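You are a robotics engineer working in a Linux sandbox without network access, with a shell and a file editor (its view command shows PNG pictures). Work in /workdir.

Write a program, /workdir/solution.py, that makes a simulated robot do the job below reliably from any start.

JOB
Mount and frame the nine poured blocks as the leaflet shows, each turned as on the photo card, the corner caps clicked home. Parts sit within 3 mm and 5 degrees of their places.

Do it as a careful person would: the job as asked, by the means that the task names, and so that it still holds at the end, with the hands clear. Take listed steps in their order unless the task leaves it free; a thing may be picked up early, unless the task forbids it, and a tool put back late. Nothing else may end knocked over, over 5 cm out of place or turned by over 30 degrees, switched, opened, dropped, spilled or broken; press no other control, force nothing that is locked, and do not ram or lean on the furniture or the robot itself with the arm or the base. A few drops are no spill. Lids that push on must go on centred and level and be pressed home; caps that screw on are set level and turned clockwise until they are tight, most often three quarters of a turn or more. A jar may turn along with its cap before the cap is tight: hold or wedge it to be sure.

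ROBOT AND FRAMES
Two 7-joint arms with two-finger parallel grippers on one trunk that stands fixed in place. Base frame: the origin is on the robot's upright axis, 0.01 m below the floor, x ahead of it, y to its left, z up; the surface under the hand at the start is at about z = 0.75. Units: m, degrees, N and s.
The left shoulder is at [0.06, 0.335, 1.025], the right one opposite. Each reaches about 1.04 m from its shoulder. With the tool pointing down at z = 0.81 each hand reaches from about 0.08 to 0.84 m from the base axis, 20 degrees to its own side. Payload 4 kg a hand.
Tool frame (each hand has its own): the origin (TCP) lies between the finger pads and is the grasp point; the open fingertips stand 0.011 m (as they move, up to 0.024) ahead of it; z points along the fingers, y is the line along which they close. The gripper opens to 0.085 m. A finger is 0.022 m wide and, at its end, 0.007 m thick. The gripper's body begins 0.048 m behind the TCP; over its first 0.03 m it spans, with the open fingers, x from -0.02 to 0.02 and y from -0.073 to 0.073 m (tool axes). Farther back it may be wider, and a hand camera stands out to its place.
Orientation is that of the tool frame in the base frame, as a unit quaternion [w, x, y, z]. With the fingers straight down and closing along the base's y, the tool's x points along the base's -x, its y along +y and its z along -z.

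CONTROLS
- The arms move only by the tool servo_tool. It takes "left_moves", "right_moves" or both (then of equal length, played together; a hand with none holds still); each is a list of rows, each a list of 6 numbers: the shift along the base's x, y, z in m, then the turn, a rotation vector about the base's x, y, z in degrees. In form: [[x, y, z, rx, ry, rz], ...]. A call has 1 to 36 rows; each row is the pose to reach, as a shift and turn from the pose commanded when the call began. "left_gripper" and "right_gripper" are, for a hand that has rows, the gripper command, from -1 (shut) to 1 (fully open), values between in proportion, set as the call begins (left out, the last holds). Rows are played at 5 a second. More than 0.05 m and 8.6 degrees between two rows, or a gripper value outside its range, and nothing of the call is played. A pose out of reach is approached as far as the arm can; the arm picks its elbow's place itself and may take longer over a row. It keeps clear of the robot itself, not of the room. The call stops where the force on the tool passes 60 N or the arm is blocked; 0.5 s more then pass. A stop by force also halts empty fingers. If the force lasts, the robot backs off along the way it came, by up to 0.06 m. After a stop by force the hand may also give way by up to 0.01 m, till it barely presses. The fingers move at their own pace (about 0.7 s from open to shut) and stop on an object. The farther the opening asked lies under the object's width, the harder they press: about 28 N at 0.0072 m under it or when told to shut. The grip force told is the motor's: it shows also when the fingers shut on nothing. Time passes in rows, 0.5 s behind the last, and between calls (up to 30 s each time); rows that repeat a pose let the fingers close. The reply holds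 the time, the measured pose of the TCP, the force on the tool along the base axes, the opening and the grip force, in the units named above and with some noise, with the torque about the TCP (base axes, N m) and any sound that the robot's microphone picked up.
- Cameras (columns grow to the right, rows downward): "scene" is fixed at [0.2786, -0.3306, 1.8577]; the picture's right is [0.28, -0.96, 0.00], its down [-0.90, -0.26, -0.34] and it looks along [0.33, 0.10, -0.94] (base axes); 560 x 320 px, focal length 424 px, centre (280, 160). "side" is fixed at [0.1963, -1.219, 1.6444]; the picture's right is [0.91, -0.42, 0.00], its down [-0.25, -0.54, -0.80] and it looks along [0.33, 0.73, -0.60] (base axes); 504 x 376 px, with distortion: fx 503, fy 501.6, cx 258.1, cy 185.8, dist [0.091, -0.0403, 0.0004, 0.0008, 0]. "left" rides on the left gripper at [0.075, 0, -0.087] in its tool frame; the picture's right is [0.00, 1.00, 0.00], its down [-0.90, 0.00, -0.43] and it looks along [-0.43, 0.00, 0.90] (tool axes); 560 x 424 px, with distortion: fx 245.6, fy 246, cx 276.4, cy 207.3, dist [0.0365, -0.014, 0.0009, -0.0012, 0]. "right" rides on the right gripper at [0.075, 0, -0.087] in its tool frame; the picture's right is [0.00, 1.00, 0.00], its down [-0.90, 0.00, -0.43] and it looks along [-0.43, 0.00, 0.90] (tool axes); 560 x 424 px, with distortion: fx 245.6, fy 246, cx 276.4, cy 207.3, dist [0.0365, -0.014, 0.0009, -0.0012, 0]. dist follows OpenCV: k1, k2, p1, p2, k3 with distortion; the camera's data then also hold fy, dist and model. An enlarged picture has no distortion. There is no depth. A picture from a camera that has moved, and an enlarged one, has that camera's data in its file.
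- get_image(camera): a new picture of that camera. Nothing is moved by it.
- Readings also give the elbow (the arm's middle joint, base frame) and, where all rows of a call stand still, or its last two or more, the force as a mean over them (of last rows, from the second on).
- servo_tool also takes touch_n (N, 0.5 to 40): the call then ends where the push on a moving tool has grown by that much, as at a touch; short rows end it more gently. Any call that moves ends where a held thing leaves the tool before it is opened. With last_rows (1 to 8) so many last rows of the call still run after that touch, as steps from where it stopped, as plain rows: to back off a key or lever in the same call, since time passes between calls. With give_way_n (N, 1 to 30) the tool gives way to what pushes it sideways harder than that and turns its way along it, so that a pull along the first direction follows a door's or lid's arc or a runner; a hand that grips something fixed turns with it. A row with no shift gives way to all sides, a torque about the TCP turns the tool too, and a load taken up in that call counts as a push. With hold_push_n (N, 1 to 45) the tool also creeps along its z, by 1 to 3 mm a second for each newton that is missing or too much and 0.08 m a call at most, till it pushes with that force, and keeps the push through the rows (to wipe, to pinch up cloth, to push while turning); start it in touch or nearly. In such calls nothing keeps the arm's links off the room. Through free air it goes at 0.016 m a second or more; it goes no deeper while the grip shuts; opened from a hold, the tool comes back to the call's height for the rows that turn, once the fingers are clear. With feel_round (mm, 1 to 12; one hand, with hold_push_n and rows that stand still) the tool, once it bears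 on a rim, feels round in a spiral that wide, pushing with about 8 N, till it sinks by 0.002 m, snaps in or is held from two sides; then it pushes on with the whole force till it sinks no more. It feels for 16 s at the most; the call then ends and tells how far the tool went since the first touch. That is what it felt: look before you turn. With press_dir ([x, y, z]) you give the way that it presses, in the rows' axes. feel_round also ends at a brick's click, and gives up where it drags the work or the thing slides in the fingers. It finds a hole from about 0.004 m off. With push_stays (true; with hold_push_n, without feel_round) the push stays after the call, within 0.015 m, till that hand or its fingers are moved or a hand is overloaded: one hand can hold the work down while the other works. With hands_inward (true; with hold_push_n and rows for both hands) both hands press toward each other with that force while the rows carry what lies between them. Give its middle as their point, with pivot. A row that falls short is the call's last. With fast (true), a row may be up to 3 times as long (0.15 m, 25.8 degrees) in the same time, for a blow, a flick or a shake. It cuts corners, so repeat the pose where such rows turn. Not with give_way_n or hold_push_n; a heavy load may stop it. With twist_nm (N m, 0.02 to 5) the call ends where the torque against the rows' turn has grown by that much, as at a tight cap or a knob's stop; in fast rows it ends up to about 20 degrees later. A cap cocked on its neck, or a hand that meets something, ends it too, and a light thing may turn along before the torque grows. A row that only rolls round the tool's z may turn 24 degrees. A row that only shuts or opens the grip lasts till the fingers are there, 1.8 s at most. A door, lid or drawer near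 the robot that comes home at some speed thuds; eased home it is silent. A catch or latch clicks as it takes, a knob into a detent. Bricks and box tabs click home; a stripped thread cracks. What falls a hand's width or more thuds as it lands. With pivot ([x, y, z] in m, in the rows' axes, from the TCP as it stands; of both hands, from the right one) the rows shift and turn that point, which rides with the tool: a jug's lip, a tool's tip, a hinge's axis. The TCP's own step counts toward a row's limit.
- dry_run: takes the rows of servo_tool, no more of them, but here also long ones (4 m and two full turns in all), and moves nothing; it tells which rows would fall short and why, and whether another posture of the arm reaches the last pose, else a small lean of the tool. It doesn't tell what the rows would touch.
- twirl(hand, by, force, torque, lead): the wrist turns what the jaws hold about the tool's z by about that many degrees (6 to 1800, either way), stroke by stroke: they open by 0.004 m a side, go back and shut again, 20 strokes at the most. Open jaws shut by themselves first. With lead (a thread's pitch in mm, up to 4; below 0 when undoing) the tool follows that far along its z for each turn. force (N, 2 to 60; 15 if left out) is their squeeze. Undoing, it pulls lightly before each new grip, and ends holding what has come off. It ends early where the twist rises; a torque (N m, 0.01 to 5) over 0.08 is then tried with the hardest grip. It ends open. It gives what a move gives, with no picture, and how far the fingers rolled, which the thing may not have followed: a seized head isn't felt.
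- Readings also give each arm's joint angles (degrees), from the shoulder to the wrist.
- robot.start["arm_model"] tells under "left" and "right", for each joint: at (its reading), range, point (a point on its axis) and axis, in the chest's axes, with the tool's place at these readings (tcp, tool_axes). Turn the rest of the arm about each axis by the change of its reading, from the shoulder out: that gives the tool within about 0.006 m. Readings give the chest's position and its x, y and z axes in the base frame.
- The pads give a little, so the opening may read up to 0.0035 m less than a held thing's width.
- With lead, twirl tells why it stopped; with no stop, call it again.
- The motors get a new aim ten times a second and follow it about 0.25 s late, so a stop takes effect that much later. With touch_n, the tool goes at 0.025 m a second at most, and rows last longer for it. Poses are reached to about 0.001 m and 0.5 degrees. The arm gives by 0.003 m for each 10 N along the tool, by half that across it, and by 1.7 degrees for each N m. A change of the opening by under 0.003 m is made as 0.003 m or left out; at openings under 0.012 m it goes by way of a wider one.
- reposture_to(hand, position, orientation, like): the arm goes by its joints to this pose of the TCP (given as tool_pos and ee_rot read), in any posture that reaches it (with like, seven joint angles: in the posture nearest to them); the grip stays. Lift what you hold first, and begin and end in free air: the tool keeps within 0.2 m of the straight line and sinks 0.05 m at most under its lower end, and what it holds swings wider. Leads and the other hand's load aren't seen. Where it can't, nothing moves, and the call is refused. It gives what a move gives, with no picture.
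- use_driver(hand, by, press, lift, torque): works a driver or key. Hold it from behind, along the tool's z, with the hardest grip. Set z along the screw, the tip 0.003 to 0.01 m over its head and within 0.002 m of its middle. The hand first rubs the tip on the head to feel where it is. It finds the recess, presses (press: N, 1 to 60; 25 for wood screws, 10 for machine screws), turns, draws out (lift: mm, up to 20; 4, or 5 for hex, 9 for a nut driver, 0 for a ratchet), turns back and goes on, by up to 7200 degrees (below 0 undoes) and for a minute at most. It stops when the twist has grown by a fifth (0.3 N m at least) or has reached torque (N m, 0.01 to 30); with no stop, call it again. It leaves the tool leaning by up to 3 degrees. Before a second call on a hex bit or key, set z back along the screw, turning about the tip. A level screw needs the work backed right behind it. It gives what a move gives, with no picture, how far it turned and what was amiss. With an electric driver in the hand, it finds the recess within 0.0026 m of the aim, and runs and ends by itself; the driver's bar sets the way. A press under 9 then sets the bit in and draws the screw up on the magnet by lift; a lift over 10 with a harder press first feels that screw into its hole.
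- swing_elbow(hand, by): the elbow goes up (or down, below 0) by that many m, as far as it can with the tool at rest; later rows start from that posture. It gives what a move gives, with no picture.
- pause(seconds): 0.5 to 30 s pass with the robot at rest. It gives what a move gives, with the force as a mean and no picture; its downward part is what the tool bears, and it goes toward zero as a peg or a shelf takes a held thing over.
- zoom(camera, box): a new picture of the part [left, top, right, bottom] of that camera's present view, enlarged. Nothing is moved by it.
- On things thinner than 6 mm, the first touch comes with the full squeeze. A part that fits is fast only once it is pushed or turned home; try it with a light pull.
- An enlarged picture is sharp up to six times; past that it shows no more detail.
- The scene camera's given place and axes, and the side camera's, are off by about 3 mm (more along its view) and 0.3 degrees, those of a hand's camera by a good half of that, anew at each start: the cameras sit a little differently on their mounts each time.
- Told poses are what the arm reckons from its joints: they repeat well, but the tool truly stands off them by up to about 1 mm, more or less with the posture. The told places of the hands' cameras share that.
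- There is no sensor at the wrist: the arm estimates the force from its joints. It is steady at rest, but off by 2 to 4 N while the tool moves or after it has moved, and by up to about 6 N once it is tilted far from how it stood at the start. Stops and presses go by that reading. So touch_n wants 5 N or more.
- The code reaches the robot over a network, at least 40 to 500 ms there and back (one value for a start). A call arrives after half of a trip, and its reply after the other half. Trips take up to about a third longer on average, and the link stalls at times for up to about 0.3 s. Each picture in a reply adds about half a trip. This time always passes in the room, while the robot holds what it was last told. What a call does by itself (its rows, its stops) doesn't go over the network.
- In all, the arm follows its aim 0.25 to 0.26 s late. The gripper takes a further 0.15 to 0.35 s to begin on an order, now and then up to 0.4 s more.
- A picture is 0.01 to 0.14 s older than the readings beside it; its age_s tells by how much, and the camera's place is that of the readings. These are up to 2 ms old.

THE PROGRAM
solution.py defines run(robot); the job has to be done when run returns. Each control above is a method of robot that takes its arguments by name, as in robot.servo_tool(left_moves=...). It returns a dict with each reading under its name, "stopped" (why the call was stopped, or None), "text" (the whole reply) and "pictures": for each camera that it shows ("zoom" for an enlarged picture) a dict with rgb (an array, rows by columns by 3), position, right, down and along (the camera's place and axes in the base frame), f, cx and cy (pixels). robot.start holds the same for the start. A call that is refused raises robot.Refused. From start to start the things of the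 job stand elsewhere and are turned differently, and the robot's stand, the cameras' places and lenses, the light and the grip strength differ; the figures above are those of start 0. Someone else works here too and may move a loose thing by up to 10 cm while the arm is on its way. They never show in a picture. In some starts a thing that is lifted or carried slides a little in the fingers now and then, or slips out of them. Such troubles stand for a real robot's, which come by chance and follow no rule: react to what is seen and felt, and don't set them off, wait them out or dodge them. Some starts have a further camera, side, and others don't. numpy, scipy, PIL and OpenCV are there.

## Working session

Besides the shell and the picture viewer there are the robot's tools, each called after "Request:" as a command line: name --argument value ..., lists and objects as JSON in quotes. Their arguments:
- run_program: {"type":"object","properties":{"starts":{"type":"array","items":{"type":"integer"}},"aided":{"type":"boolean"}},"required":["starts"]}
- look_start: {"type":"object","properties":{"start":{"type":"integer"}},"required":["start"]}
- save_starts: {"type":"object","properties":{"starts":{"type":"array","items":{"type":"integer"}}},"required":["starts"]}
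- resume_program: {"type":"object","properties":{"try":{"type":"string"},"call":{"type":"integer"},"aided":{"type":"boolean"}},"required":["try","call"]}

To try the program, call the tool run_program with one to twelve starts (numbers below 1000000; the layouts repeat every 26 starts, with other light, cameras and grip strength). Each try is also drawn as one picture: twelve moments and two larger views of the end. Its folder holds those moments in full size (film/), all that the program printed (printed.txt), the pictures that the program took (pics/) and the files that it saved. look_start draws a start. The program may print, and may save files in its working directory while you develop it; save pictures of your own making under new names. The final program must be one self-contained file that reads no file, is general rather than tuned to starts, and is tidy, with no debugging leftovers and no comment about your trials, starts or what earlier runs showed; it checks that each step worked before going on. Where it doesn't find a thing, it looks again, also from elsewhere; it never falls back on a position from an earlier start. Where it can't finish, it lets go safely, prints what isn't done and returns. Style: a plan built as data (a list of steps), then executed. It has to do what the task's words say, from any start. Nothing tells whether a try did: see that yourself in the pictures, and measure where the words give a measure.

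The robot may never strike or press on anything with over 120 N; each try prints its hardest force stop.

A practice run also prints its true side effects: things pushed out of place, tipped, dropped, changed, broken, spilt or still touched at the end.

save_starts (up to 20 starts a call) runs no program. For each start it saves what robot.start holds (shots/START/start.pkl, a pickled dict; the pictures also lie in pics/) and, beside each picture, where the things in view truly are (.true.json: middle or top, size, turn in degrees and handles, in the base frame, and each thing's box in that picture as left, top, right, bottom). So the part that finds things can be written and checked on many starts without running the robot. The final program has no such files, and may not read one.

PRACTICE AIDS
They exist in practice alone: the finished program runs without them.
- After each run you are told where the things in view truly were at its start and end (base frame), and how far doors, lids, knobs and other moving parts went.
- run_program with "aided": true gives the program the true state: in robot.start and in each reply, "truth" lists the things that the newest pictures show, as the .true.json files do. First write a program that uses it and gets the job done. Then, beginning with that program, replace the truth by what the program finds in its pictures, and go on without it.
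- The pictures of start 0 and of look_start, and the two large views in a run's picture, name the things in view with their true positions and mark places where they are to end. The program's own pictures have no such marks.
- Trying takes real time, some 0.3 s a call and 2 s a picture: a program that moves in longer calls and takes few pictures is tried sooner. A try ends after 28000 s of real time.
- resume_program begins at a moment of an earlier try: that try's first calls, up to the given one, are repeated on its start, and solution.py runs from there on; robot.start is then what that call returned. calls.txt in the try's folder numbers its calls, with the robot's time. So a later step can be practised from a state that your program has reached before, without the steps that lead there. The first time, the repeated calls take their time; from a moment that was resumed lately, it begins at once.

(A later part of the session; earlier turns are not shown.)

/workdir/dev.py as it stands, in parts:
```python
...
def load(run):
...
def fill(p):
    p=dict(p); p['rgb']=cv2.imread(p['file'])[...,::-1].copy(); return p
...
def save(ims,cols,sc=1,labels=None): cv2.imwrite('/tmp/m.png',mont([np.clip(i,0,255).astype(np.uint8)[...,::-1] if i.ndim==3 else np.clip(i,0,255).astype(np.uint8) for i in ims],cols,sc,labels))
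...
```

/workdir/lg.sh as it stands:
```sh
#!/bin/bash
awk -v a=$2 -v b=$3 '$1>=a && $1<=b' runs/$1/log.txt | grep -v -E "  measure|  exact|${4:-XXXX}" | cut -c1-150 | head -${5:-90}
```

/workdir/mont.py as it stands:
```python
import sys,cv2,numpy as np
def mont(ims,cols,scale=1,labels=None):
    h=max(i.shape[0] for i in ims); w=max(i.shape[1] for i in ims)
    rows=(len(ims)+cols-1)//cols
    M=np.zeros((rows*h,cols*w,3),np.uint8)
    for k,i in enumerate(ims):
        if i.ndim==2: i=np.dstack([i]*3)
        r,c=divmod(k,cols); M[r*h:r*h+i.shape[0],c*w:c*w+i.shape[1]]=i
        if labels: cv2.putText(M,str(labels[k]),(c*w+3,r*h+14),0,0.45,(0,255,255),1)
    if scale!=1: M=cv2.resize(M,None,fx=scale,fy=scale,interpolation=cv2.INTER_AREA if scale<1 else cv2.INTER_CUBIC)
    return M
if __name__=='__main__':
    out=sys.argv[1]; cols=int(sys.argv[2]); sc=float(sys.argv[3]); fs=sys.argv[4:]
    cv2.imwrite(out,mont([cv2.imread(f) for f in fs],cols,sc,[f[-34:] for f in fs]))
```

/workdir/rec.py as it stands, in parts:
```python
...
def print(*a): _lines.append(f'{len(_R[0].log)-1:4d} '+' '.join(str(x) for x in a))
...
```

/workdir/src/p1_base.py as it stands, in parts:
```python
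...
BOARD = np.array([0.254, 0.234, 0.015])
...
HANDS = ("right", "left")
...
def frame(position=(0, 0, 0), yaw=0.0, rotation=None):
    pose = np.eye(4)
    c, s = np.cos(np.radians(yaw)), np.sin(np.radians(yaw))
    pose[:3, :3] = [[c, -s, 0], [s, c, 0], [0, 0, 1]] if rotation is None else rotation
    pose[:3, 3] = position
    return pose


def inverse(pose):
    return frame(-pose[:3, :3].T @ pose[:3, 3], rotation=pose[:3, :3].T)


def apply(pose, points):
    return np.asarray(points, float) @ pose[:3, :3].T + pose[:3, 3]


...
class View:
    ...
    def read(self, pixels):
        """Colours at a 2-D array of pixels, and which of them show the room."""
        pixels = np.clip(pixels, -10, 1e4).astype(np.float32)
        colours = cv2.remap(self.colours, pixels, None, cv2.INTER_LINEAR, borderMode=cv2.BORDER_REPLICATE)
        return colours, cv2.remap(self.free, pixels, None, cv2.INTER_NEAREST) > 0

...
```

Request:
run_program --starts '[160,161,163,164]' --aided true

```text
start 160: the program ran to its end; ended at 2239 s after 967 calls; force stops 0; side effects: none; picture: runs/025_start160/film.png
truly, at the start (base frame, m): backing board middle [0.638, -0.033, 0.759], turned -86.0 degrees; purple poured block middle [0.607, -0.49, 0.75], turned 178.0 degrees; pink poured block middle [0.727, -0.39, 0.75], turned -4.0 degrees; red poured block middle [0.433, -0.235, 0.75], turned 69.0 degrees; blue poured block middle [0.703, -0.2, 0.75], turned -119.0 degrees; white poured block middle [0.565, -0.356, 0.75], turned 85.0 degrees; orange poured block middle [0.599, -0.224, 0.75], turned -98.0 degrees; teal poured block middle [0.685, -0.298, 0.75], turned 57.0 degrees; green poured block middle [0.654, -0.415, 0.75], turned 100.0 degrees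; yellow poured block middle [0.526, -0.226, 0.75], turned -82.0 degrees; long frame rail middle [0.409, -0.031, 0.748], turned -90.0 degrees; short frame rail middle [0.613, 0.2, 0.748], turned -10.0 degrees; long frame rail middle [0.76, 0.447, 0.748], turned -89.0 degrees; short frame rail middle [0.595, 0.287, 0.748], turned 16.0 degrees; corner cap middle [0.507, 0.367, 0.747], turned 83.0 degrees; corner cap middle [0.542, 0.132, 0.747], turned 18.0 degrees
truly, at the end (base frame, m): backing board middle [0.638, -0.033, 0.759], turned -86.0 degrees; purple poured block middle [0.685, 0.032, 0.761], turned -86.0 degrees; pink poured block middle [0.689, -0.03, 0.761], turned -86.0 degrees; red poured block middle [0.693, -0.092, 0.761], turned -86.0 degrees; blue poured block middle [0.622, 0.027, 0.761], turned -86.0 degrees; white poured block middle [0.627, -0.034, 0.761], turned -86.0 degrees; orange poured block middle [0.631, -0.096, 0.761], turned -85.0 degrees; teal poured block middle [0.56, 0.023, 0.761], turned -86.0 degrees; green poured block middle [0.565, -0.038, 0.761], turned -86.0 degrees; yellow poured block middle [0.57, -0.101, 0.761], turned -86.0 degrees; long frame rail middle [0.618, 0.074, 0.763], turned 4.0 degrees; short frame rail middle [0.745, -0.025, 0.763], turned 94.0 degrees; long frame rail middle [0.634, -0.142, 0.763], turned -176.0 degrees; short frame rail middle [0.508, -0.042, 0.763], turned -86.0 degrees; corner cap middle [0.752, -0.134, 0.776], turned 67.0 degrees; corner cap middle [0.524, 0.038, 0.762], turned 16.0 degrees
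slipped out of the fingers
 576 UPSET: dropped cap
 650 bottom left cap: it slipped out of the fingers
 655 bottom left cap: it lies another way round
 702 bottom right cap: it can't be taken
 724 bottom right cap: the fingers didn't close on it
 737 bottom right cap: it isn't where it was
 754 bottom right cap: it can't be taken
 770 bottom right cap: it can't be taken
 786 bottom right cap: it can't be taken
 802 bottom right cap: it can't be taken
 824 bottom right cap: the fingers didn't close on it
 836 bottom right cap: it isn't where it was
 867 bottom right cap: it isn't where it was
 884 bottom right cap: it isn't where it was
 894 bottom right cap: it isn't where it was
 903 bottom right cap: it isn't where it was
 939 bottom right cap: it isn't where it was
 956 bottom right cap: it isn't where it was
 966 bottom right cap: it isn't where it was
 967 Not done: bottom right cap

start 161: the program ran to its end; ended at 3790 s after 1500 calls; force stops 0; side effects: none; picture: runs/025_start161/film.png
truly, at the start (base frame, m): backing board middle [0.558, 0.013, 0.757], turned 87.0 degrees; purple poured block middle [0.602, -0.177, 0.748], turned -129.0 degrees; pink poured block middle [0.618, -0.274, 0.748], turned -116.0 degrees; red poured block middle [0.759, -0.107, 0.748], turned 76.0 degrees; blue poured block middle [0.73, -0.285, 0.748], turned 31.0 degrees; white poured block middle [0.443, -0.29, 0.748], turned -117.0 degrees; orange poured block middle [0.471, -0.377, 0.748], turned -72.0 degrees; teal poured block middle [0.618, -0.408, 0.748], turned 6.0 degrees; green poured block middle [0.701, -0.199, 0.748], turned 74.0 degrees; yellow poured block middle [0.518, -0.198, 0.748], turned -63.0 degrees; long frame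 rail middle [0.6, 0.154, 0.746], turned -4.0 degrees; short frame rail middle [0.681, 0.201, 0.746], turned -3.0 degrees; long frame rail middle [0.788, 0.447, 0.746], turned 12.0 degrees; short frame rail middle [0.423, 0.358, 0.746], turned -80.0 degrees; corner cap middle [0.653, 0.251, 0.745], turned 152.0 degrees; corner cap middle [0.944, 0.357, 0.745], turned -127.0 degrees
truly, at the end (base frame, m): backing board middle [0.558, 0.013, 0.757], turned 87.0 degrees; purple poured block middle [0.505, -0.047, 0.759], turned 87.0 degrees; pink poured block middle [0.509, 0.016, 0.759], turned 86.0 degrees; red poured block middle [0.512, 0.078, 0.759], turned 87.0 degrees; blue poured block middle [0.566, -0.05, 0.759], turned 87.0 degrees; white poured block middle [0.57, 0.013, 0.759], turned 87.0 degrees; orange poured block middle [0.573, 0.074, 0.759], turned 86.0 degrees; teal poured block middle [0.629, -0.054, 0.759], turned 87.0 degrees; green poured block middle [0.632, 0.009, 0.759], turned 87.0 degrees; yellow poured block middle [0.636, 0.07, 0.759], turned 87.0 degrees; long frame rail middle [0.564, -0.096, 0.761], turned -3.0 degrees; short frame rail middle [0.452, 0.019, 0.761], turned -93.0 degrees; long frame rail middle [0.576, 0.12, 0.761], turned 177.0 degrees; short frame rail middle [0.688, 0.005, 0.761], turned 87.0 degrees; corner cap middle [0.446, -0.089, 0.774], turned 116.0 degrees; corner cap middle [0.682, -0.102, 0.774], turned 146.0 degrees
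isn't where it was
 847 bottom left cap: it isn't where it was
 866 bottom left cap: it isn't where it was
 887 bottom left cap: it isn't where it was
 909 bottom left cap: the fingers didn't close on it
 942 bottom left cap: it isn't where it was
1000 bottom right cap: it isn't where it was
1031 bottom right cap: it isn't where it was
1041 bottom right cap: it isn't where it was
1052 bottom right cap: it lies another way round
1055 bottom right cap: it isn't where it was
1066 bottom right cap: it isn't where it was
1119 bottom right cap: it isn't where it was
1160 bottom right cap: it isn't where it was
1219 bottom right cap: it isn't where it was
1274 bottom right cap: it isn't where it was
1347 bottom right cap: it isn't where it was
1412 bottom right cap: it isn't where it was
1423 bottom right cap: it isn't where it was
1433 bottom right cap: it isn't where it was
1500 GAVE UP: here

start 163: the program ran to its end; ended at 2036 s after 705 calls; force stops 0; side effects: none; picture: runs/025_start163/film.png
truly, at the start (base frame, m): backing board middle [0.65, -0.134, 0.75], turned -83.0 degrees; purple poured block middle [0.648, -0.438, 0.741], turned 13.0 degrees; pink poured block middle [0.761, -0.421, 0.741], turned -117.0 degrees; red poured block middle [0.695, -0.539, 0.741], turned 83.0 degrees; blue poured block middle [0.781, -0.341, 0.741], turned 176.0 degrees; white poured block middle [0.536, -0.579, 0.741], turned -19.0 degrees; orange poured block middle [0.434, -0.422, 0.741], turned -28.0 degrees; teal poured block middle [0.578, -0.417, 0.741], turned -100.0 degrees; green poured block middle [0.792, -0.498, 0.741], turned 109.0 degrees; yellow poured block middle [0.654, -0.354, 0.741], turned -138.0 degrees; long frame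 rail middle [0.629, 0.046, 0.739], turned 2.0 degrees; short frame rail middle [0.597, 0.156, 0.739], turned -177.0 degrees; long frame rail middle [0.593, 0.1, 0.739], turned 7.0 degrees; short frame rail middle [0.475, 0.199, 0.739], turned -4.0 degrees; corner cap middle [0.693, 0.353, 0.738], turned -69.0 degrees; corner cap middle [0.753, 0.215, 0.738], turned 151.0 degrees
truly, at the end (base frame, m): backing board middle [0.65, -0.135, 0.75], turned -83.0 degrees; purple poured block middle [0.693, -0.067, 0.752], turned -84.0 degrees; pink poured block middle [0.701, -0.13, 0.752], turned -83.0 degrees; red poured block middle [0.708, -0.191, 0.752], turned -83.0 degrees; blue poured block middle [0.631, -0.074, 0.752], turned -83.0 degrees; white poured block middle [0.638, -0.137, 0.752], turned -84.0 degrees; orange poured block middle [0.646, -0.199, 0.752], turned -83.0 degrees; teal poured block middle [0.57, -0.082, 0.752], turned -83.0 degrees; green poured block middle [0.578, -0.144, 0.752], turned -83.0 degrees; yellow poured block middle [0.585, -0.205, 0.752], turned -83.0 degrees; long frame rail middle [0.626, -0.029, 0.754], turned 7.0 degrees; short frame rail middle [0.597, 0.156, 0.739], turned -177.0 degrees; long frame rail middle [0.651, -0.102, 0.756], turned 7.0 degrees; short frame rail middle [0.475, 0.199, 0.739], turned -4.0 degrees; corner cap middle [0.693, 0.353, 0.738], turned -69.0 degrees; corner cap middle [0.753, 0.215, 0.738], turned 151.0 degrees
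 122 UPSET:  1 1
 166 UPSET:  4 1
 504 UPSET: dropped long rail
 527 right rail: the fingers didn't close on it
 643 right rail: the fingers met something
 705 GAVE UP: here

start 164: the program ran to its end; ended at 3084 s after 1179 calls; force stops 0; side effects: none; picture: runs/025_start164/film.png
truly, at the start (base frame, m): backing board middle [0.663, -0.098, 0.759], turned -91.0 degrees; purple poured block middle [0.575, -0.383, 0.75], turned 1.0 degrees; pink poured block middle [0.537, -0.307, 0.75], turned -3.0 degrees; red poured block middle [0.372, -0.308, 0.75], turned -15.0 degrees; blue poured block middle [0.732, -0.323, 0.75], turned -39.0 degrees; white poured block middle [0.616, -0.303, 0.75], turned -138.0 degrees; orange poured block middle [0.469, -0.344, 0.75], turned 167.0 degrees; teal poured block middle [0.715, -0.475, 0.75], turned -121.0 degrees; green poured block middle [0.432, -0.472, 0.75], turned 61.0 degrees; yellow poured block middle [0.402, -0.088, 0.75], turned -178.0 degrees; long frame rail middle [0.592, 0.089, 0.748], turned -7.0 degrees; short frame rail middle [0.659, 0.125, 0.748], turned -4.0 degrees; long frame rail middle [0.786, 0.373, 0.748], turned 43.0 degrees; short frame rail middle [0.782, 0.212, 0.748], turned -167.0 degrees; corner cap middle [0.597, 0.179, 0.747], turned -160.0 degrees; corner cap middle [0.454, 0.254, 0.747], turned -99.0 degrees
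truly, at the end (base frame, m): backing board middle [0.664, -0.098, 0.759], turned -91.0 degrees; purple poured block middle [0.715, -0.036, 0.761], turned -91.0 degrees; pink poured block middle [0.714, -0.099, 0.761], turned -91.0 degrees; red poured block middle [0.714, -0.161, 0.761], turned -91.0 degrees; blue poured block middle [0.653, -0.035, 0.761], turned -91.0 degrees; white poured block middle [0.653, -0.098, 0.761], turned -91.0 degrees; orange poured block middle [0.652, -0.159, 0.761], turned -91.0 degrees; teal poured block middle [0.591, -0.035, 0.761], turned -91.0 degrees; green poured block middle [0.591, -0.098, 0.761], turned -91.0 degrees; yellow poured block middle [0.59, -0.159, 0.761], turned -91.0 degrees; long frame rail middle [0.654, 0.01, 0.763], turned -1.0 degrees; short frame rail middle [0.771, -0.099, 0.763], turned 89.0 degrees; long frame rail middle [0.651, -0.206, 0.763], turned 179.0 degrees; short frame rail middle [0.534, -0.097, 0.763], turned 89.0 degrees; corner cap middle [0.555, -0.155, 0.762], turned 174.0 degrees; corner cap middle [0.536, 0.011, 0.776], turned -133.0 degrees
 122 UPSET:  7 1
 163 UPSET:  4 1
 456 UPSET: dropped long rail
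 479 right rail: the fingers didn't close on it
 616 UPSET: dropped cap
 732 bottom right cap: it isn't where it was
 761 bottom right cap: it isn't where it was
 805 bottom right cap: it isn't where it was
 815 bottom right cap: it isn't where it was
 821 bottom right cap: it isn't where it was
 867 bottom right cap: it isn't where it was
 877 bottom right cap: it isn't where it was
 887 bottom right cap: it isn't where it was
 941 bottom right cap: it isn't where it was
 980 bottom right cap: it isn't where it was
 991 bottom right cap: it isn't where it was
1002 bottom right cap: it isn't where it was
1050 bottom right cap: it isn't where it was
1086 bottom right cap: it isn't where it was
1125 bottom right cap: it isn't where it was
1178 bottom right cap: it isn't where it was
1179 Not done: bottom right cap
```

```bash
cd /workdir && for s in 160 161 163 164; do echo == $s; grep -E "askew|turn |: |aside|drag" runs/025_start$s/log.txt | grep -v '!!' | awk '$1<620' | cut -c1-125 | head -48; done
```

```text
== 160
  77    turn 2 right -20 51 [  0.312   0.097   0.773 165.     57.      0.   ]
  98    askew [(0.45, 1, [0.298, 0.1, 0.001], 1), (0.45, 1, [0.298, 0.1, 0.001], 1)]
  98    turn 2 right -20 35 [   0.534   -0.491    0.773 -135.      57.      -0.   ]
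 120    askew [(0.42, 1, [0.524, -0.5, 0.0], 0), (0.42, 1, [0.524, -0.5, 0.0], 0)]
 120 UPSET:  0 1
 120    turn 1 right -20 166 [   0.526   -0.495    0.77  -105.      40.       0.   ]
 139    askew [(0.46, 2, [0.525, -0.497, -0.0], 2)]
 139    turn 2 right -20 43 [   0.603   -0.388    0.773 -105.      57.      -0.   ]
 158    askew [(0.36, 1, [0.599, -0.402, -0.0], 1)]
 158 UPSET:  7 1
 158    turn 1 right -20 140 [ 0.599 -0.405  0.77  75.    40.     0.   ]
 180    askew [(0.45, 2, [0.599, -0.402, 0.0], 1)]
 180    turn 2 right -20 34 [   0.534   -0.516    0.773 -135.      57.      -0.   ]
 202    askew [(0.45, 1, [0.525, -0.525, 0.0], 0), (0.45, 1, [0.525, -0.525, 0.0], 1)]
 202    turn 1 right -20 115 [   0.526   -0.52     0.77  -105.      40.       0.   ]
 286    turn 1 left -20 191 [   0.305   -0.047    0.77  -150.      40.      -0.   ]
 359    turn 2 right -20 139 [   0.603   -0.413    0.773 -105.      57.      -0.   ]
 381    askew [(0.4, 1, [0.6, -0.425, -0.001], 2), (0.38, 1, [0.6, -0.425, -0.001], 2)]
 381    turn 1 right -20 397 [ 0.599 -0.43   0.77  75.    40.     0.   ]
 464 UPSET: dropped long rail
 472    askew [(0.82, 0, [0.641, -0.065, 0.031], 0)]
 536 bottom rail: it slipped out of the fingers
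 576 UPSET: dropped cap
 584    askew [(0.74, 0, [0.527, 0.039, 0.018], 2), (0.72, 0, [0.527, 0.039, 0.018], 2), (0.7, 0, [0.527, 0.039, 0.017], 4)]
== 161
  77    turn 2 right -20 17 [  0.361   0.094   0.772 150.     57.      0.   ]
  98    askew [(0.41, 1, [0.35, 0.1, -0.001], 1), (0.41, 1, [0.35, 0.1, -0.0], 1), (0.38, 2, [0.214, 0.06, -0.005], 11)]
  98    turn 2 right -20 2 [  0.553   0.338   0.772 105.     57.      0.   ]
 120    askew [(0.4, 1, [0.551, 0.352, 0.0], 0), (0.4, 1, [0.551, 0.352, 0.0], 0)]
 120 UPSET:  4 1
 120    turn 1 left -20 232 [ 0.55   0.344  0.769 90.    40.     0.   ]
 141    askew [(0.45, 2, [0.551, 0.349, -0.001], 3), (0.37, 2, [0.55, 0.353, 0.006], 14)]
 141    turn 2 right 45 701 [  0.502  -0.249   0.775  30.    -32.      0.   ]
 161    askew [(0.44, 1, [0.492, -0.254, -0.0], 0), (0.44, 1, [0.492, -0.254, -0.0], 0)]
 161 UPSET:  2 1
 161    turn 1 right 5 694 [  0.501  -0.252   0.769 -75.    -32.      0.   ]
 180    askew [(0.48, 2, [0.504, -0.262, -0.001], 4), (0.48, 2, [0.504, -0.262, -0.001], 4)]
 215    turn 2 right -20 48 [   0.553   -0.263    0.772 -105.      57.      -0.   ]
 236    askew [(0.49, 2, [0.472, -0.377, 0.0], 3), (0.43, 1, [0.551, -0.276, -0.0], 1), (0.43, 1, [0.551, -0.276, -0.0], 1)]
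 236    turn 2 right -20 42 [  0.578  -0.312   0.772 105.     57.      0.   ]
 258    askew [(0.43, 1, [0.55, -0.274, 0.001], 8), (0.41, 1, [0.575, -0.296, -0.0], 1), (0.38, 1, [0.55, -0.273, 0.001], 6)]
 258    turn 1 right -20 43 [ 0.575 -0.231  0.769 90.    40.     0.   ]
 262 top right block: the fingers met something
 272    askew [(0.4, 1, [0.55, -0.269, -0.0], 1), (0.39, 1, [0.552, -0.293, 0.0], 7), (0.38, 1, [0.553, -0.297, 0.0], 2)]
 272    turn 1 right -20 45 [ 0.575 -0.231  0.769 90.    40.     0.   ]
 322    turn 2 left -20 81 [  0.578   0.338   0.772 105.     57.      0.   ]
 342    askew [(0.48, 1, [0.575, 0.352, 0.001], 1), (0.48, 1, [0.575, 0.352, 0.001], 1)]
 342    turn 1 left -20 255 [ 0.575  0.344  0.769 90.    40.     0.   ]
 376 middle right block: it isn't where it was
 384    askew [(0.46, 1, [0.549, -0.3, 0.0], 0), (0.46, 1, [0.549, -0.3, 0.0], 0)]
 384    turn 1 right -20 69 [ 0.575 -0.231  0.769 90.    40.     0.   ]
 454    turn 1 left -20 424 [   0.354   -0.046    0.769 -135.      40.      -0.   ]
 522 UPSET: dropped long rail
 530    askew [(0.63, 1, [0.58, -0.022, 0.016], 2), (0.61, 1, [0.58, -0.022, 0.016], 2), (0.6, 1, [0.58, -0.022, 0.016], 2)]
 530    aside 0.029685992445450213 3.047258979206049 0.034 [0.08879272 0.         0.02731226]
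== 163
  77    turn 2 right -20 26 [  0.387   0.047   0.765 165.     57.      0.   ]
 102    askew [(0.47, 1, [0.374, 0.051, -0.0], 1), (0.47, 1, [0.374, 0.051, -0.0], 1)]
 102    turn 2 right 45 740 [  0.427  -0.301   0.768 -15.    -32.      0.   ]
 122    askew [(0.48, 1, [0.415, -0.297, -0.0], 1), (0.47, 1, [0.415, -0.297, -0.0], 1)]
 122 UPSET:  1 1
 122    turn 1 left 30 548 [   0.424   -0.3      0.762 -180.     -30.       0.   ]
 143    askew [(0.49, 2, [0.428, -0.301, -0.001], 3)]
 143    turn 2 right -20 43 [   0.534   -0.591    0.765 -135.      57.      -0.   ]
 166    askew [(0.43, 1, [0.523, -0.602, 0.001], 0)]
 166 UPSET:  4 1
 166    turn 1 right -20 209 [ 0.521 -0.604  0.761 45.    40.     0.   ]
 186    askew []
 186    turn 1 left -20 160 [   0.379    0.004    0.761 -135.      40.      -0.   ]
 219    turn 2 right -20 51 [   0.534   -0.516    0.765 -135.      57.      -0.   ]
 239    askew [(0.5, 2, [0.524, -0.602, 0.0], 1), (0.45, 1, [0.524, -0.526, 0.0], 1), (0.45, 1, [0.524, -0.526, 0.0], 1)]
 239    turn 2 right -20 51 [   0.534   -0.591    0.765 -135.      57.      -0.   ]
 259    askew [(0.49, 1, [0.524, -0.6, 0.0], 0), (0.43, 1, [0.524, -0.526, 0.0], 1), (0.43, 1, [0.524, -0.526, 0.0], 1)]
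 259    turn 1 right -20 258 [   0.528   -0.595    0.761 -120.      40.       0.   ]
 279    askew [(0.5, 2, [0.526, -0.598, 0.0], 1), (0.42, 1, [0.524, -0.526, 0.0], 1), (0.42, 1, [0.524, -0.526, 0.0], 1)]
 279    turn 2 right -20 51 [   0.534   -0.591    0.765 -135.      57.      -0.   ]
 301    askew [(0.43, 1, [0.523, -0.522, 0.0], 1)]
 301    turn 1 right 35 1008 [  0.425  -0.549   0.762 -90.    -25.      0.   ]
 504 UPSET: dropped long rail
 512    askew [(0.88, 0, [0.652, -0.109, 0.027], 44), (0.88, 0, [0.652, -0.109, 0.027], 44)]
 520    askew [(0.89, 0, [0.652, -0.109, 0.027], 44), (0.89, 0, [0.652, -0.109, 0.027], 44)]
 520    aside 2.2077006290318333 2.8374291115311907 0.023 [0.08530435 0.         0.02644466]
 527 right rail: the fingers didn't close on it
 537    askew []
 556    aside inf 0.0 0.0 [0.03348251 0.         0.02876284]
 556    drag [0.045 0.    0.   ] []
 563    dragged [-1.9 -0.2 -0.4]
 573    askew []
 590    aside inf 0.0 0.0 [0.03348251 0.         0.02876284]
 590    drag [0.04346666 0.01164686 0.        ] []
 600    dragged [-1.6 -0.3  0.7]
 610    askew []
== 164
  77    turn 2 right -20 79 [   0.581   -0.414    0.774 -120.      57.       0.   ]
 100    askew [(0.44, 1, [0.574, -0.427, -0.0], 0), (0.44, 1, [0.574, -0.427, -0.0], 0)]
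 100    turn 2 right -20 41 [   0.509   -0.566    0.774 -135.      57.      -0.   ]
 122    askew [(0.37, 1, [0.499, -0.576, -0.0], 0), (0.35, 1, [0.5, -0.577, -0.0], 3)]
 122 UPSET:  7 1
 122    turn 1 right -20 204 [   0.503   -0.57     0.771 -120.      40.       0.   ]
 141    askew [(0.48, 2, [0.5, -0.574, 0.0], 2)]
 141    turn 2 right -20 36 [  0.387   0.047   0.774 165.     57.      0.   ]
 163    askew [(0.48, 1, [0.374, 0.05, 0.0], 1), (0.48, 1, [0.374, 0.05, 0.0], 1)]
 163 UPSET:  4 1
 163    turn 1 right -20 153 [  0.379   0.046   0.771 135.     40.      0.   ]
 182    askew [(0.49, 2, [0.376, 0.048, 0.0], 1)]
 182    turn 1 right -20 162 [ 0.574 -0.43   0.771 75.    40.     0.   ]
 263    turn 2 left -20 34 [   0.361   -0.194    0.774 -150.      57.      -0.   ]
 284    askew [(0.49, 1, [0.349, -0.2, 0.0], 1), (0.49, 1, [0.349, -0.2, 0.0], 1)]
 284    turn 1 left -20 160 [   0.354   -0.196    0.771 -135.      40.      -0.   ]
 349    turn 2 right -20 176 [   0.509   -0.566    0.774 -135.      57.      -0.   ]
 371    askew [(0.42, 1, [0.499, -0.575, 0.0], 1), (0.42, 1, [0.499, -0.575, -0.0], 1)]
 371    turn 1 right -20 542 [   0.503   -0.57     0.771 -120.      40.       0.   ]
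 456 UPSET: dropped long rail
 464    askew [(0.85, 0, [0.638, -0.072, 0.027], 45), (0.85, 0, [0.638, -0.072, 0.027], 45)]
 472    askew [(0.9, 0, [0.638, -0.072, 0.026], 45), (0.89, 0, [0.638, -0.072, 0.026], 45), (0.89, 0, [0.638, -0.072, 0.026],
 472    aside 2.353411745059704 4.0 0.023 [-0.11159081  0.          0.02799102]
 479 right rail: the fingers didn't close on it
 489    askew [(0.51, 1, [0.638, -0.067, 0.015], 1), (0.5, 1, [0.638, -0.067, 0.015], 1)]
 489    aside 0.003267891452000221 3.047258979206049 0.034 [ 0.09004348 -0.          0.02644466]
 616 UPSET: dropped cap
```

```bash
cd /workdir && ./lg.sh 025_start160 690 760 'align|press' 30; ./lg.sh 025_start161 675 850 'align|press|board|held|down|grip|cap top| cap [01]' 32;  ./lg.sh 025_start164 616 765 'align|press|board|held|down|grip|cap top| cap [01]' 20
```

```text
 693    !! {'heard': 'snap'}
 694 bottom right cap 1586.1
 694   route inf right [  0.53    0.04    0.787  -4.441 -18.338  -1.533] 0.0 seat
 702    askew [(0.76, 0, [0.527, 0.039, 0.018], 5), (0.75, 0, [0.527, 0.039, 0.018], 4), (0.75, 0, [0.527, 0.039, 0.018], 3)]
 702   route inf right [  0.53    0.041   0.787 -10.03  -18.113  -4.99 ] 0.0 seat
 702    aside inf 0.0 0.0 [0.0042534  0.         0.02829613]
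 702 bottom right cap: it can't be taken
 702 bottom right cap 1600.5
 710    askew [(0.79, 0, [0.527, 0.039, 0.018], 4), (0.77, 0, [0.526, 0.039, 0.018], 5), (0.77, 0, [0.526, 0.039, 0.018], 8)]
 710   route inf right [  0.531   0.041   0.787  -2.829 -21.048  -4.335] 0.0 seat
 718    askew [(0.77, 0, [0.527, 0.039, 0.019], 3), (0.76, 0, [0.527, 0.039, 0.019], 3), (0.76, 0, [0.527, 0.039, 0.018], 3)]
 718   route inf right [  0.531   0.041   0.787   1.295 -20.793  -3.6  ] 0.0 seat
 718    aside 3.8386836722702564 3.024793388429752 0.021 [ 0.00619688 -0.00357777  0.03295268]
 721       hole 0.575 0.451
 721    confirm 0 1.0 56 [ -1.5   0.6   0.3  -7.8 -10.6   0.9]
 724 bottom right cap: the fingers didn't close on it
 726 bottom right cap 1661.2
 734   route 0.1 left [  0.493   0.083   0.767 -58.098   0.002  -0.003] 0.032 seat
 737       hole 0.443 1.007
 737    confirm 0 0.0 0 [0. 0. 0. 0. 0. 0.]
 737 bottom right cap: it isn't where it was
 737 bottom right cap 1691.1
 746    askew [(0.71, 0, [0.526, 0.037, 0.017], 7), (0.71, 0, [0.526, 0.037, 0.017], 7), (0.7, 0, [0.526, 0.037, 0.017], 8)]
 746   route inf right [  0.529   0.04    0.786   2.186 -17.597  -6.545] 0.0 seat
 754    askew [(0.71, 0, [0.525, 0.037, 0.017], 4), (0.7, 0, [0.525, 0.037, 0.017], 5), (0.69, 0, [0.525, 0.037, 0.017], 5)]
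 754   route inf right [  0.529   0.039   0.786  -9.237 -19.204  -4.63 ] 0.0 seat
 754    aside inf 0.0 0.0 [0.0042534  0.         0.02829613]
 754 bottom right cap: it can't be taken
 754 bottom right cap 1723.2
 695    !! {'heard': 'snap'}
 696   route 0.0 left [  0.734   0.239   0.766 -12.548   5.006  -0.002] 0.032 seat
 698       hole 0.242 0.872
 698    confirm 0 0.95 53 [-1.1 -0.3 -0.1  0.1  0.2 -1.2]
 722    !! {'heard': 'snap'}
 723   route 0.1 right [ 0.567 -0.312  0.765 -1.463  0.002  0.002] 0.032 seat
 726       hole 0.03 0.103
 726    confirm 0 0.0 0 [0. 0. 0. 0. 0. 0.]
 726 bottom left cap: it isn't where it was
 734    askew []
 734   route inf right [  0.662  -0.05    0.786  -5.276 -11.191  -1.115] 0.0 seat
 742    askew [(0.67, 0, [0.662, -0.05, 0.016], 4), (0.66, 0, [0.661, -0.05, 0.016], 3), (0.62, 0, [0.661, -0.049, 0.016], 10)]
 742   route inf right [  0.664  -0.051   0.784   4.329 -15.863   0.461] 0.0 seat
 742    aside 1.7903611886557174 3.2231404958677685 0.032 [-0.00335437  0.          0.03338214]
 745       hole 0.696 0.632
 745    confirm 0 1.0 56 [  0.6  -0.2   2.9 -22.4  40.8  -1.7]
 748 bottom left cap: the fingers didn't close on it
 760    askew [(0.65, 0, [0.665, -0.051, 0.018], 21), (0.62, 0, [0.662, -0.051, 0.016], 2), (0.6, 0, [0.663, -0.051, 0.016], 5)]
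 760   route 0.1 right [ 0.417 -0.108  0.766 36.311 -0.008  0.008] 0.032 seat
 763       hole 0.053 0.155
 763    confirm 0 0.0 0 [0. 0. 0. 0. 0. 0.]
 763 bottom left cap: it isn't where it was
 771    askew []
 771   route inf right [  0.658  -0.05    0.785 -19.304   1.094   2.835] 0.0 seat
 783    askew [(0.69, 0, [0.662, -0.05, 0.016], 3), (0.69, 0, [0.662, -0.05, 0.016], 3), (0.67, 0, [0.662, -0.05, 0.016], 6)]
 783   route 0.1 right [  0.445   0.141   0.765 130.092   0.001   0.008] 0.032 seat
 785    confirm 1 0.19 7 [ -2.9  -6.    0.    0.   -0.  -49.1]
 785 bottom left cap: it isn't where it was
 794    askew [(0.46, 0, [0.451, -0.098, 0.015], 4), (0.44, 0, [0.451, -0.098, 0.015], 3)]
 794   route inf right [  0.666  -0.051   0.784   3.973 -19.527   3.603] 0.0 seat
 802    askew [(0.69, 0, [0.662, -0.05, 0.016], 4), (0.69, 0, [0.662, -0.05, 0.016], 4), (0.69, 0, [0.662, -0.05, 0.016], 5)]
 802   route inf right [  0.456  -0.099   0.782   3.157 -21.477   3.597] 0.0 seat
 616 UPSET: dropped cap
 624    askew []
 624   route 0.8 right [ 0.555  0.26   0.769 42.94  19.992 -0.   ] 0.032 seat
 627       hole 0.275 0.637
 627    confirm 0 0.93 52 [-1.1 -1.1  0.  -0.1 -0.1 -0.1]
 653    !! {'heard': 'snap'}
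 654   route 0.2 right [ 0.426  0.204  0.769 61.701  9.999  0.002] 0.032 seat
 656       hole 0.178 0.695
 656    confirm 0 0.96 54 [-0.3  0.2 -0.  -0.3 -0.3 -0.2]
 684    !! {'heard': 'snap'}
 685   route 0.1 right [ 0.454  0.254  0.768 62.922  4.997  0.002] 0.032 seat
 687       hole 0.218 0.542
 687    confirm 0 0.98 55 [-1.3 -0.9 -0.  -0.3 -0.3 -1. ]
 712    !! {'heard': 'snap'}
 730   route 2.3 left [  0.782   0.042   0.769 -30.     20.     -0.002] 0.021 seat
 732       hole 0.051 0.045
 732    confirm 0 0.07 4 [-3.8  2.2  0.  -0.  -0.  11.7]
 732 bottom right cap: it isn't where it was
 740    askew []
 759   route 2.2 right [ 0.783  0.035  0.769 60.284 24.999  0.   ] 0.032 seat
```

```bash
cd /workdir && python3 - <<'E'
from dev import *
ims=[]
for run,calls in (('runs/025_start160',[712,721]),('runs/025_start161',[736,745]),('runs/025_start164',[618,622])):
    log=load(run)
    for c in calls:
        for k,p in log[c][2]['pictures'].items(): ims.append(cv2.resize(fill(p)['rgb'],(560,424),interpolation=cv2.INTER_AREA))
        print([(t['centre'],t['tilt']) for t in log[c][2]['truth'] if 'cap' in t['name']])
    for c in range(calls[-1],calls[-1]+4):
        o=log[c][2]
        if 'left_width' in o: print(c,[(o[h+'_tool_pos'],o[h+'_width']) for h in HANDS if o[h+'_tool_pos'][2]<.9])
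save(ims,2,.9)
E
```

```text
[([0.752, -0.134, 0.776], 0), ([0.526, 0.04, 0.762], 0)]
[([0.752, -0.134, 0.776], 0), ([0.526, 0.04, 0.762], 0)]
722 [([0.531, 0.0389, 0.8142], 0.0208)]
723 [([0.5313, 0.0388, 0.7921], 0.0208)]
724 [([0.5315, 0.0391, 0.7935], 0.0067)]
[([0.446, -0.089, 0.774], 0), ([0.944, 0.357, 0.745], 0)]
[([0.446, -0.089, 0.774], 0), ([0.944, 0.357, 0.745], 0)]
746 [([0.658, -0.0507, 0.8137], 0.0318)]
747 [([0.6586, -0.0504, 0.7921], 0.0318)]
748 [([0.6573, -0.0512, 0.7932], 0.0067)]
[([0.555, -0.155, 0.762], 0), ([0.454, 0.254, 0.747], 0)]
[([0.555, -0.155, 0.762], 0), ([0.454, 0.254, 0.747], 0)]
623 [([0.4276, -0.1639, 0.8952], 0.0)]
625 []
```

View /tmp/m.png

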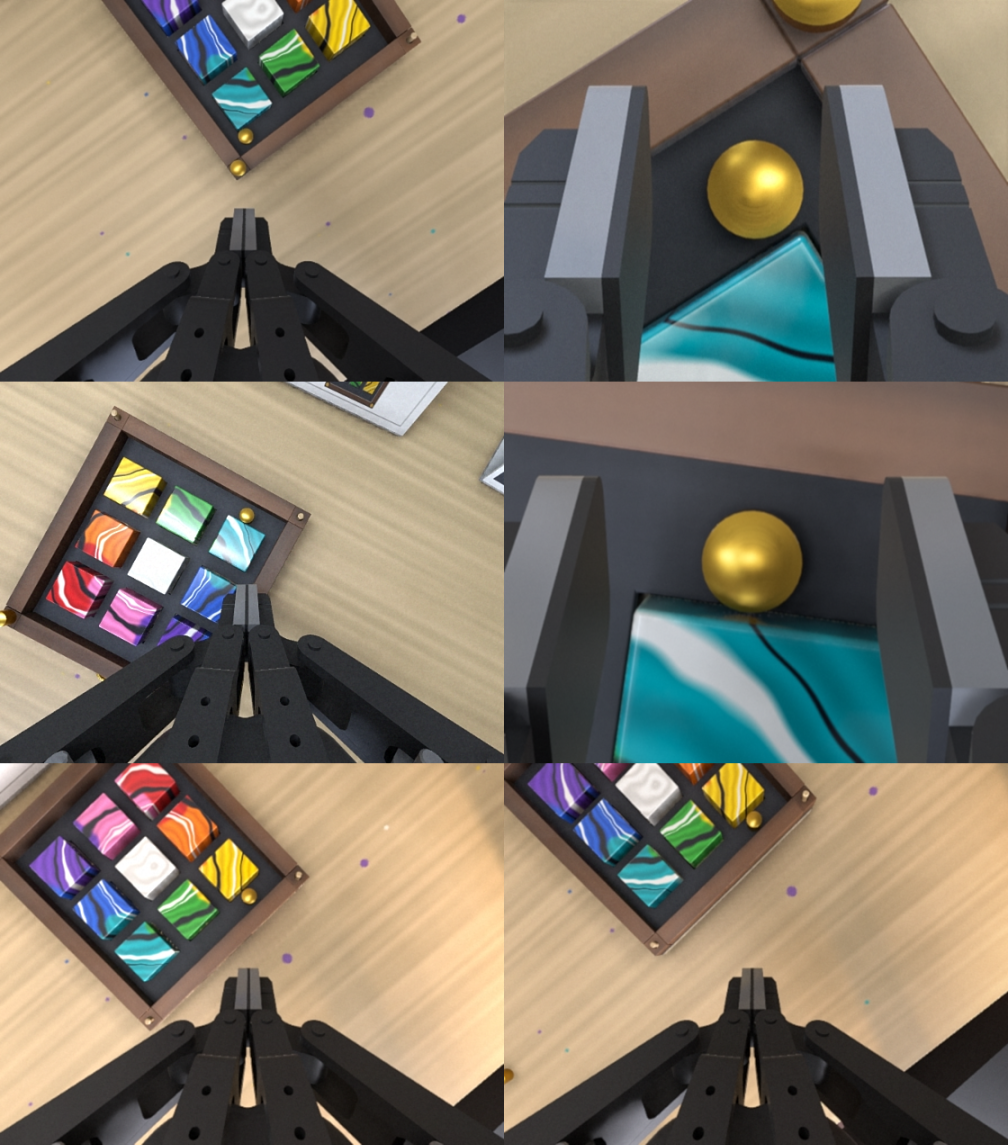

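```bash
cd /workdir && cat > slips.py <<'E'
from dev import *
rows=[]
for run in sorted(glob.glob('runs/0*')):
    if not os.path.exists(run+'/log.txt'): continue
    L=open(run+'/log.txt').read().splitlines()
    if not any('slipped' in l for l in L): continue
    R=pickle.load(open(run+'/rec.pkl','rb')); grip=None; inj=-9; board=None
    for l in L:
        try: c=int(l.split()[0])
        except: continue
        if ' grip ' in l: grip=c
        if 'INJECT' in l: inj=c
        if 'slipped' in l and c-inj>3 and grip:
            o=R[c-1][2]
            if 'left_width' not in o: o=R[c][2]
            h=min(HANDS,key=lambda h:o[h+'_tool_pos'][2])
            B=[t for n,k,x in R[:c] if not isinstance(x,str) for t in x.get('truth') or [] if 'backing' in t['name']]
            loc=None
            if B:
                b=frame(B[-1]['centre'],B[-1]['yaw']+90)@frame([-0.0115,0,-0.018]); loc=apply(inverse(b),o[h+'_tool_pos'])
            print(run[5:],l.split(':')[0][-5:],c-grip,round(o['time_s']-R[grip][2]['time_s'],1),loc, 'OVER' if loc is not None and (abs(loc[:2])<BOARD[:2]/2+.01).all() else '')
E
python3 slips.py | head -90
```

```text
009_start9 block 7 9.7 [0.063 0.061 0.068] OVER
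010_start7 block 1 0.0 [ 0.07  -0.325  0.028] 
010_start7 block 2 1.5 [ 0.105 -0.432  0.053] 
010_start7 block 2 1.4 [ 0.093 -0.329  0.057] 
010_start7 block 2 1.9 [ 0.209 -0.242  0.077] 
010_start7 block 2 1.7 [ 0.    -0.296  0.064] 
013_start9  rail 3 2.1 [-0.033  0.344  0.062] 
015_start39 block 3 4.4 [-0.003 -0.27   0.061] 
015_start39 block 3 6.1 [-0.04  -0.111  0.068] OVER
015_start39 t cap 4 11.5 [-0.066 -0.154  0.074] 
015_start39 t cap 3 3.9 [-0.056  0.247  0.061] 
017_start28 block 3 3.3 [-0.017 -0.246  0.055] 
017_start30 block 8 8.6 [-0.06  -0.061  0.053] OVER
017_start30  rail 3 3.1 [0.04  0.185 0.07 ] 
017_start31  rail 2 1.7 [ 0.16  -0.316  0.066] 
017_start63 block 3 3.2 [ 0.019 -0.145  0.053] 
018_start26 block 3 5.1 [0.05  0.122 0.067] OVER
018_start33 block 3 6.5 [0.063 0.087 0.07 ] OVER
021_start14 t cap 3 8.8 [-0.098 -0.155  0.055] 
022_start110 block 3 3.4 [ 0.08  -0.162  0.072] 
022_start112 block 7 10.3 [ 0.    -0.061  0.069] OVER
022_start112 block 3 3.9 [-0.19  -0.323  0.076] 
022_start112 block 3 3.6 [-0.176 -0.293  0.077] 
022_start112 t cap 2 2.0 [-0.226  0.303  0.095] 
022_start112 t cap 3 4.8 [-0.163  0.021  0.066] 
023_start107 block 3 3.3 [-0.107 -0.157  0.076] 
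023_start107  rail 8 5.7 [0.025 0.107 0.08 ] OVER
023_start107  rail 2 1.5 [-0.029  0.158  0.077] 
023_start110 block 3 5.0 [ 0.025 -0.061  0.066] OVER
023_start110 block 3 4.9 [-0.033 -0.015  0.076] OVER
023_start110 block 3 3.0 [-0.007 -0.356  0.052] 
023_start110  rail 3 2.3 [0.035 0.138 0.073] 
023_start110 t cap 3 6.4 [-0.156  0.04   0.057] 
023_start120 block 3 5.2 [-0.078 -0.247  0.059] 
023_start124 block 3 9.5 [0.001 0.015 0.071] OVER
023_start124 block 3 4.0 [-0.096 -0.018  0.076] OVER
023_start124 t cap 3 2.7 [-0.244  0.154  0.046] 
023_start128 block 3 3.0 [ 0.081 -0.346  0.062] 
023_start128  rail 3 4.0 [-0.01   0.146  0.076] 
024_start142 block 3 2.4 [-0.217 -0.075  0.046] 
024_start142 block 3 3.2 [-0.127 -0.277  0.075] 
024_start142 t cap 3 4.1 [-0.112  0.173  0.04 ] 
025_start160  rail 3 1.6 [0.01  0.326 0.064] 
025_start160 t cap 3 4.2 [-0.113  0.196  0.072] 
```

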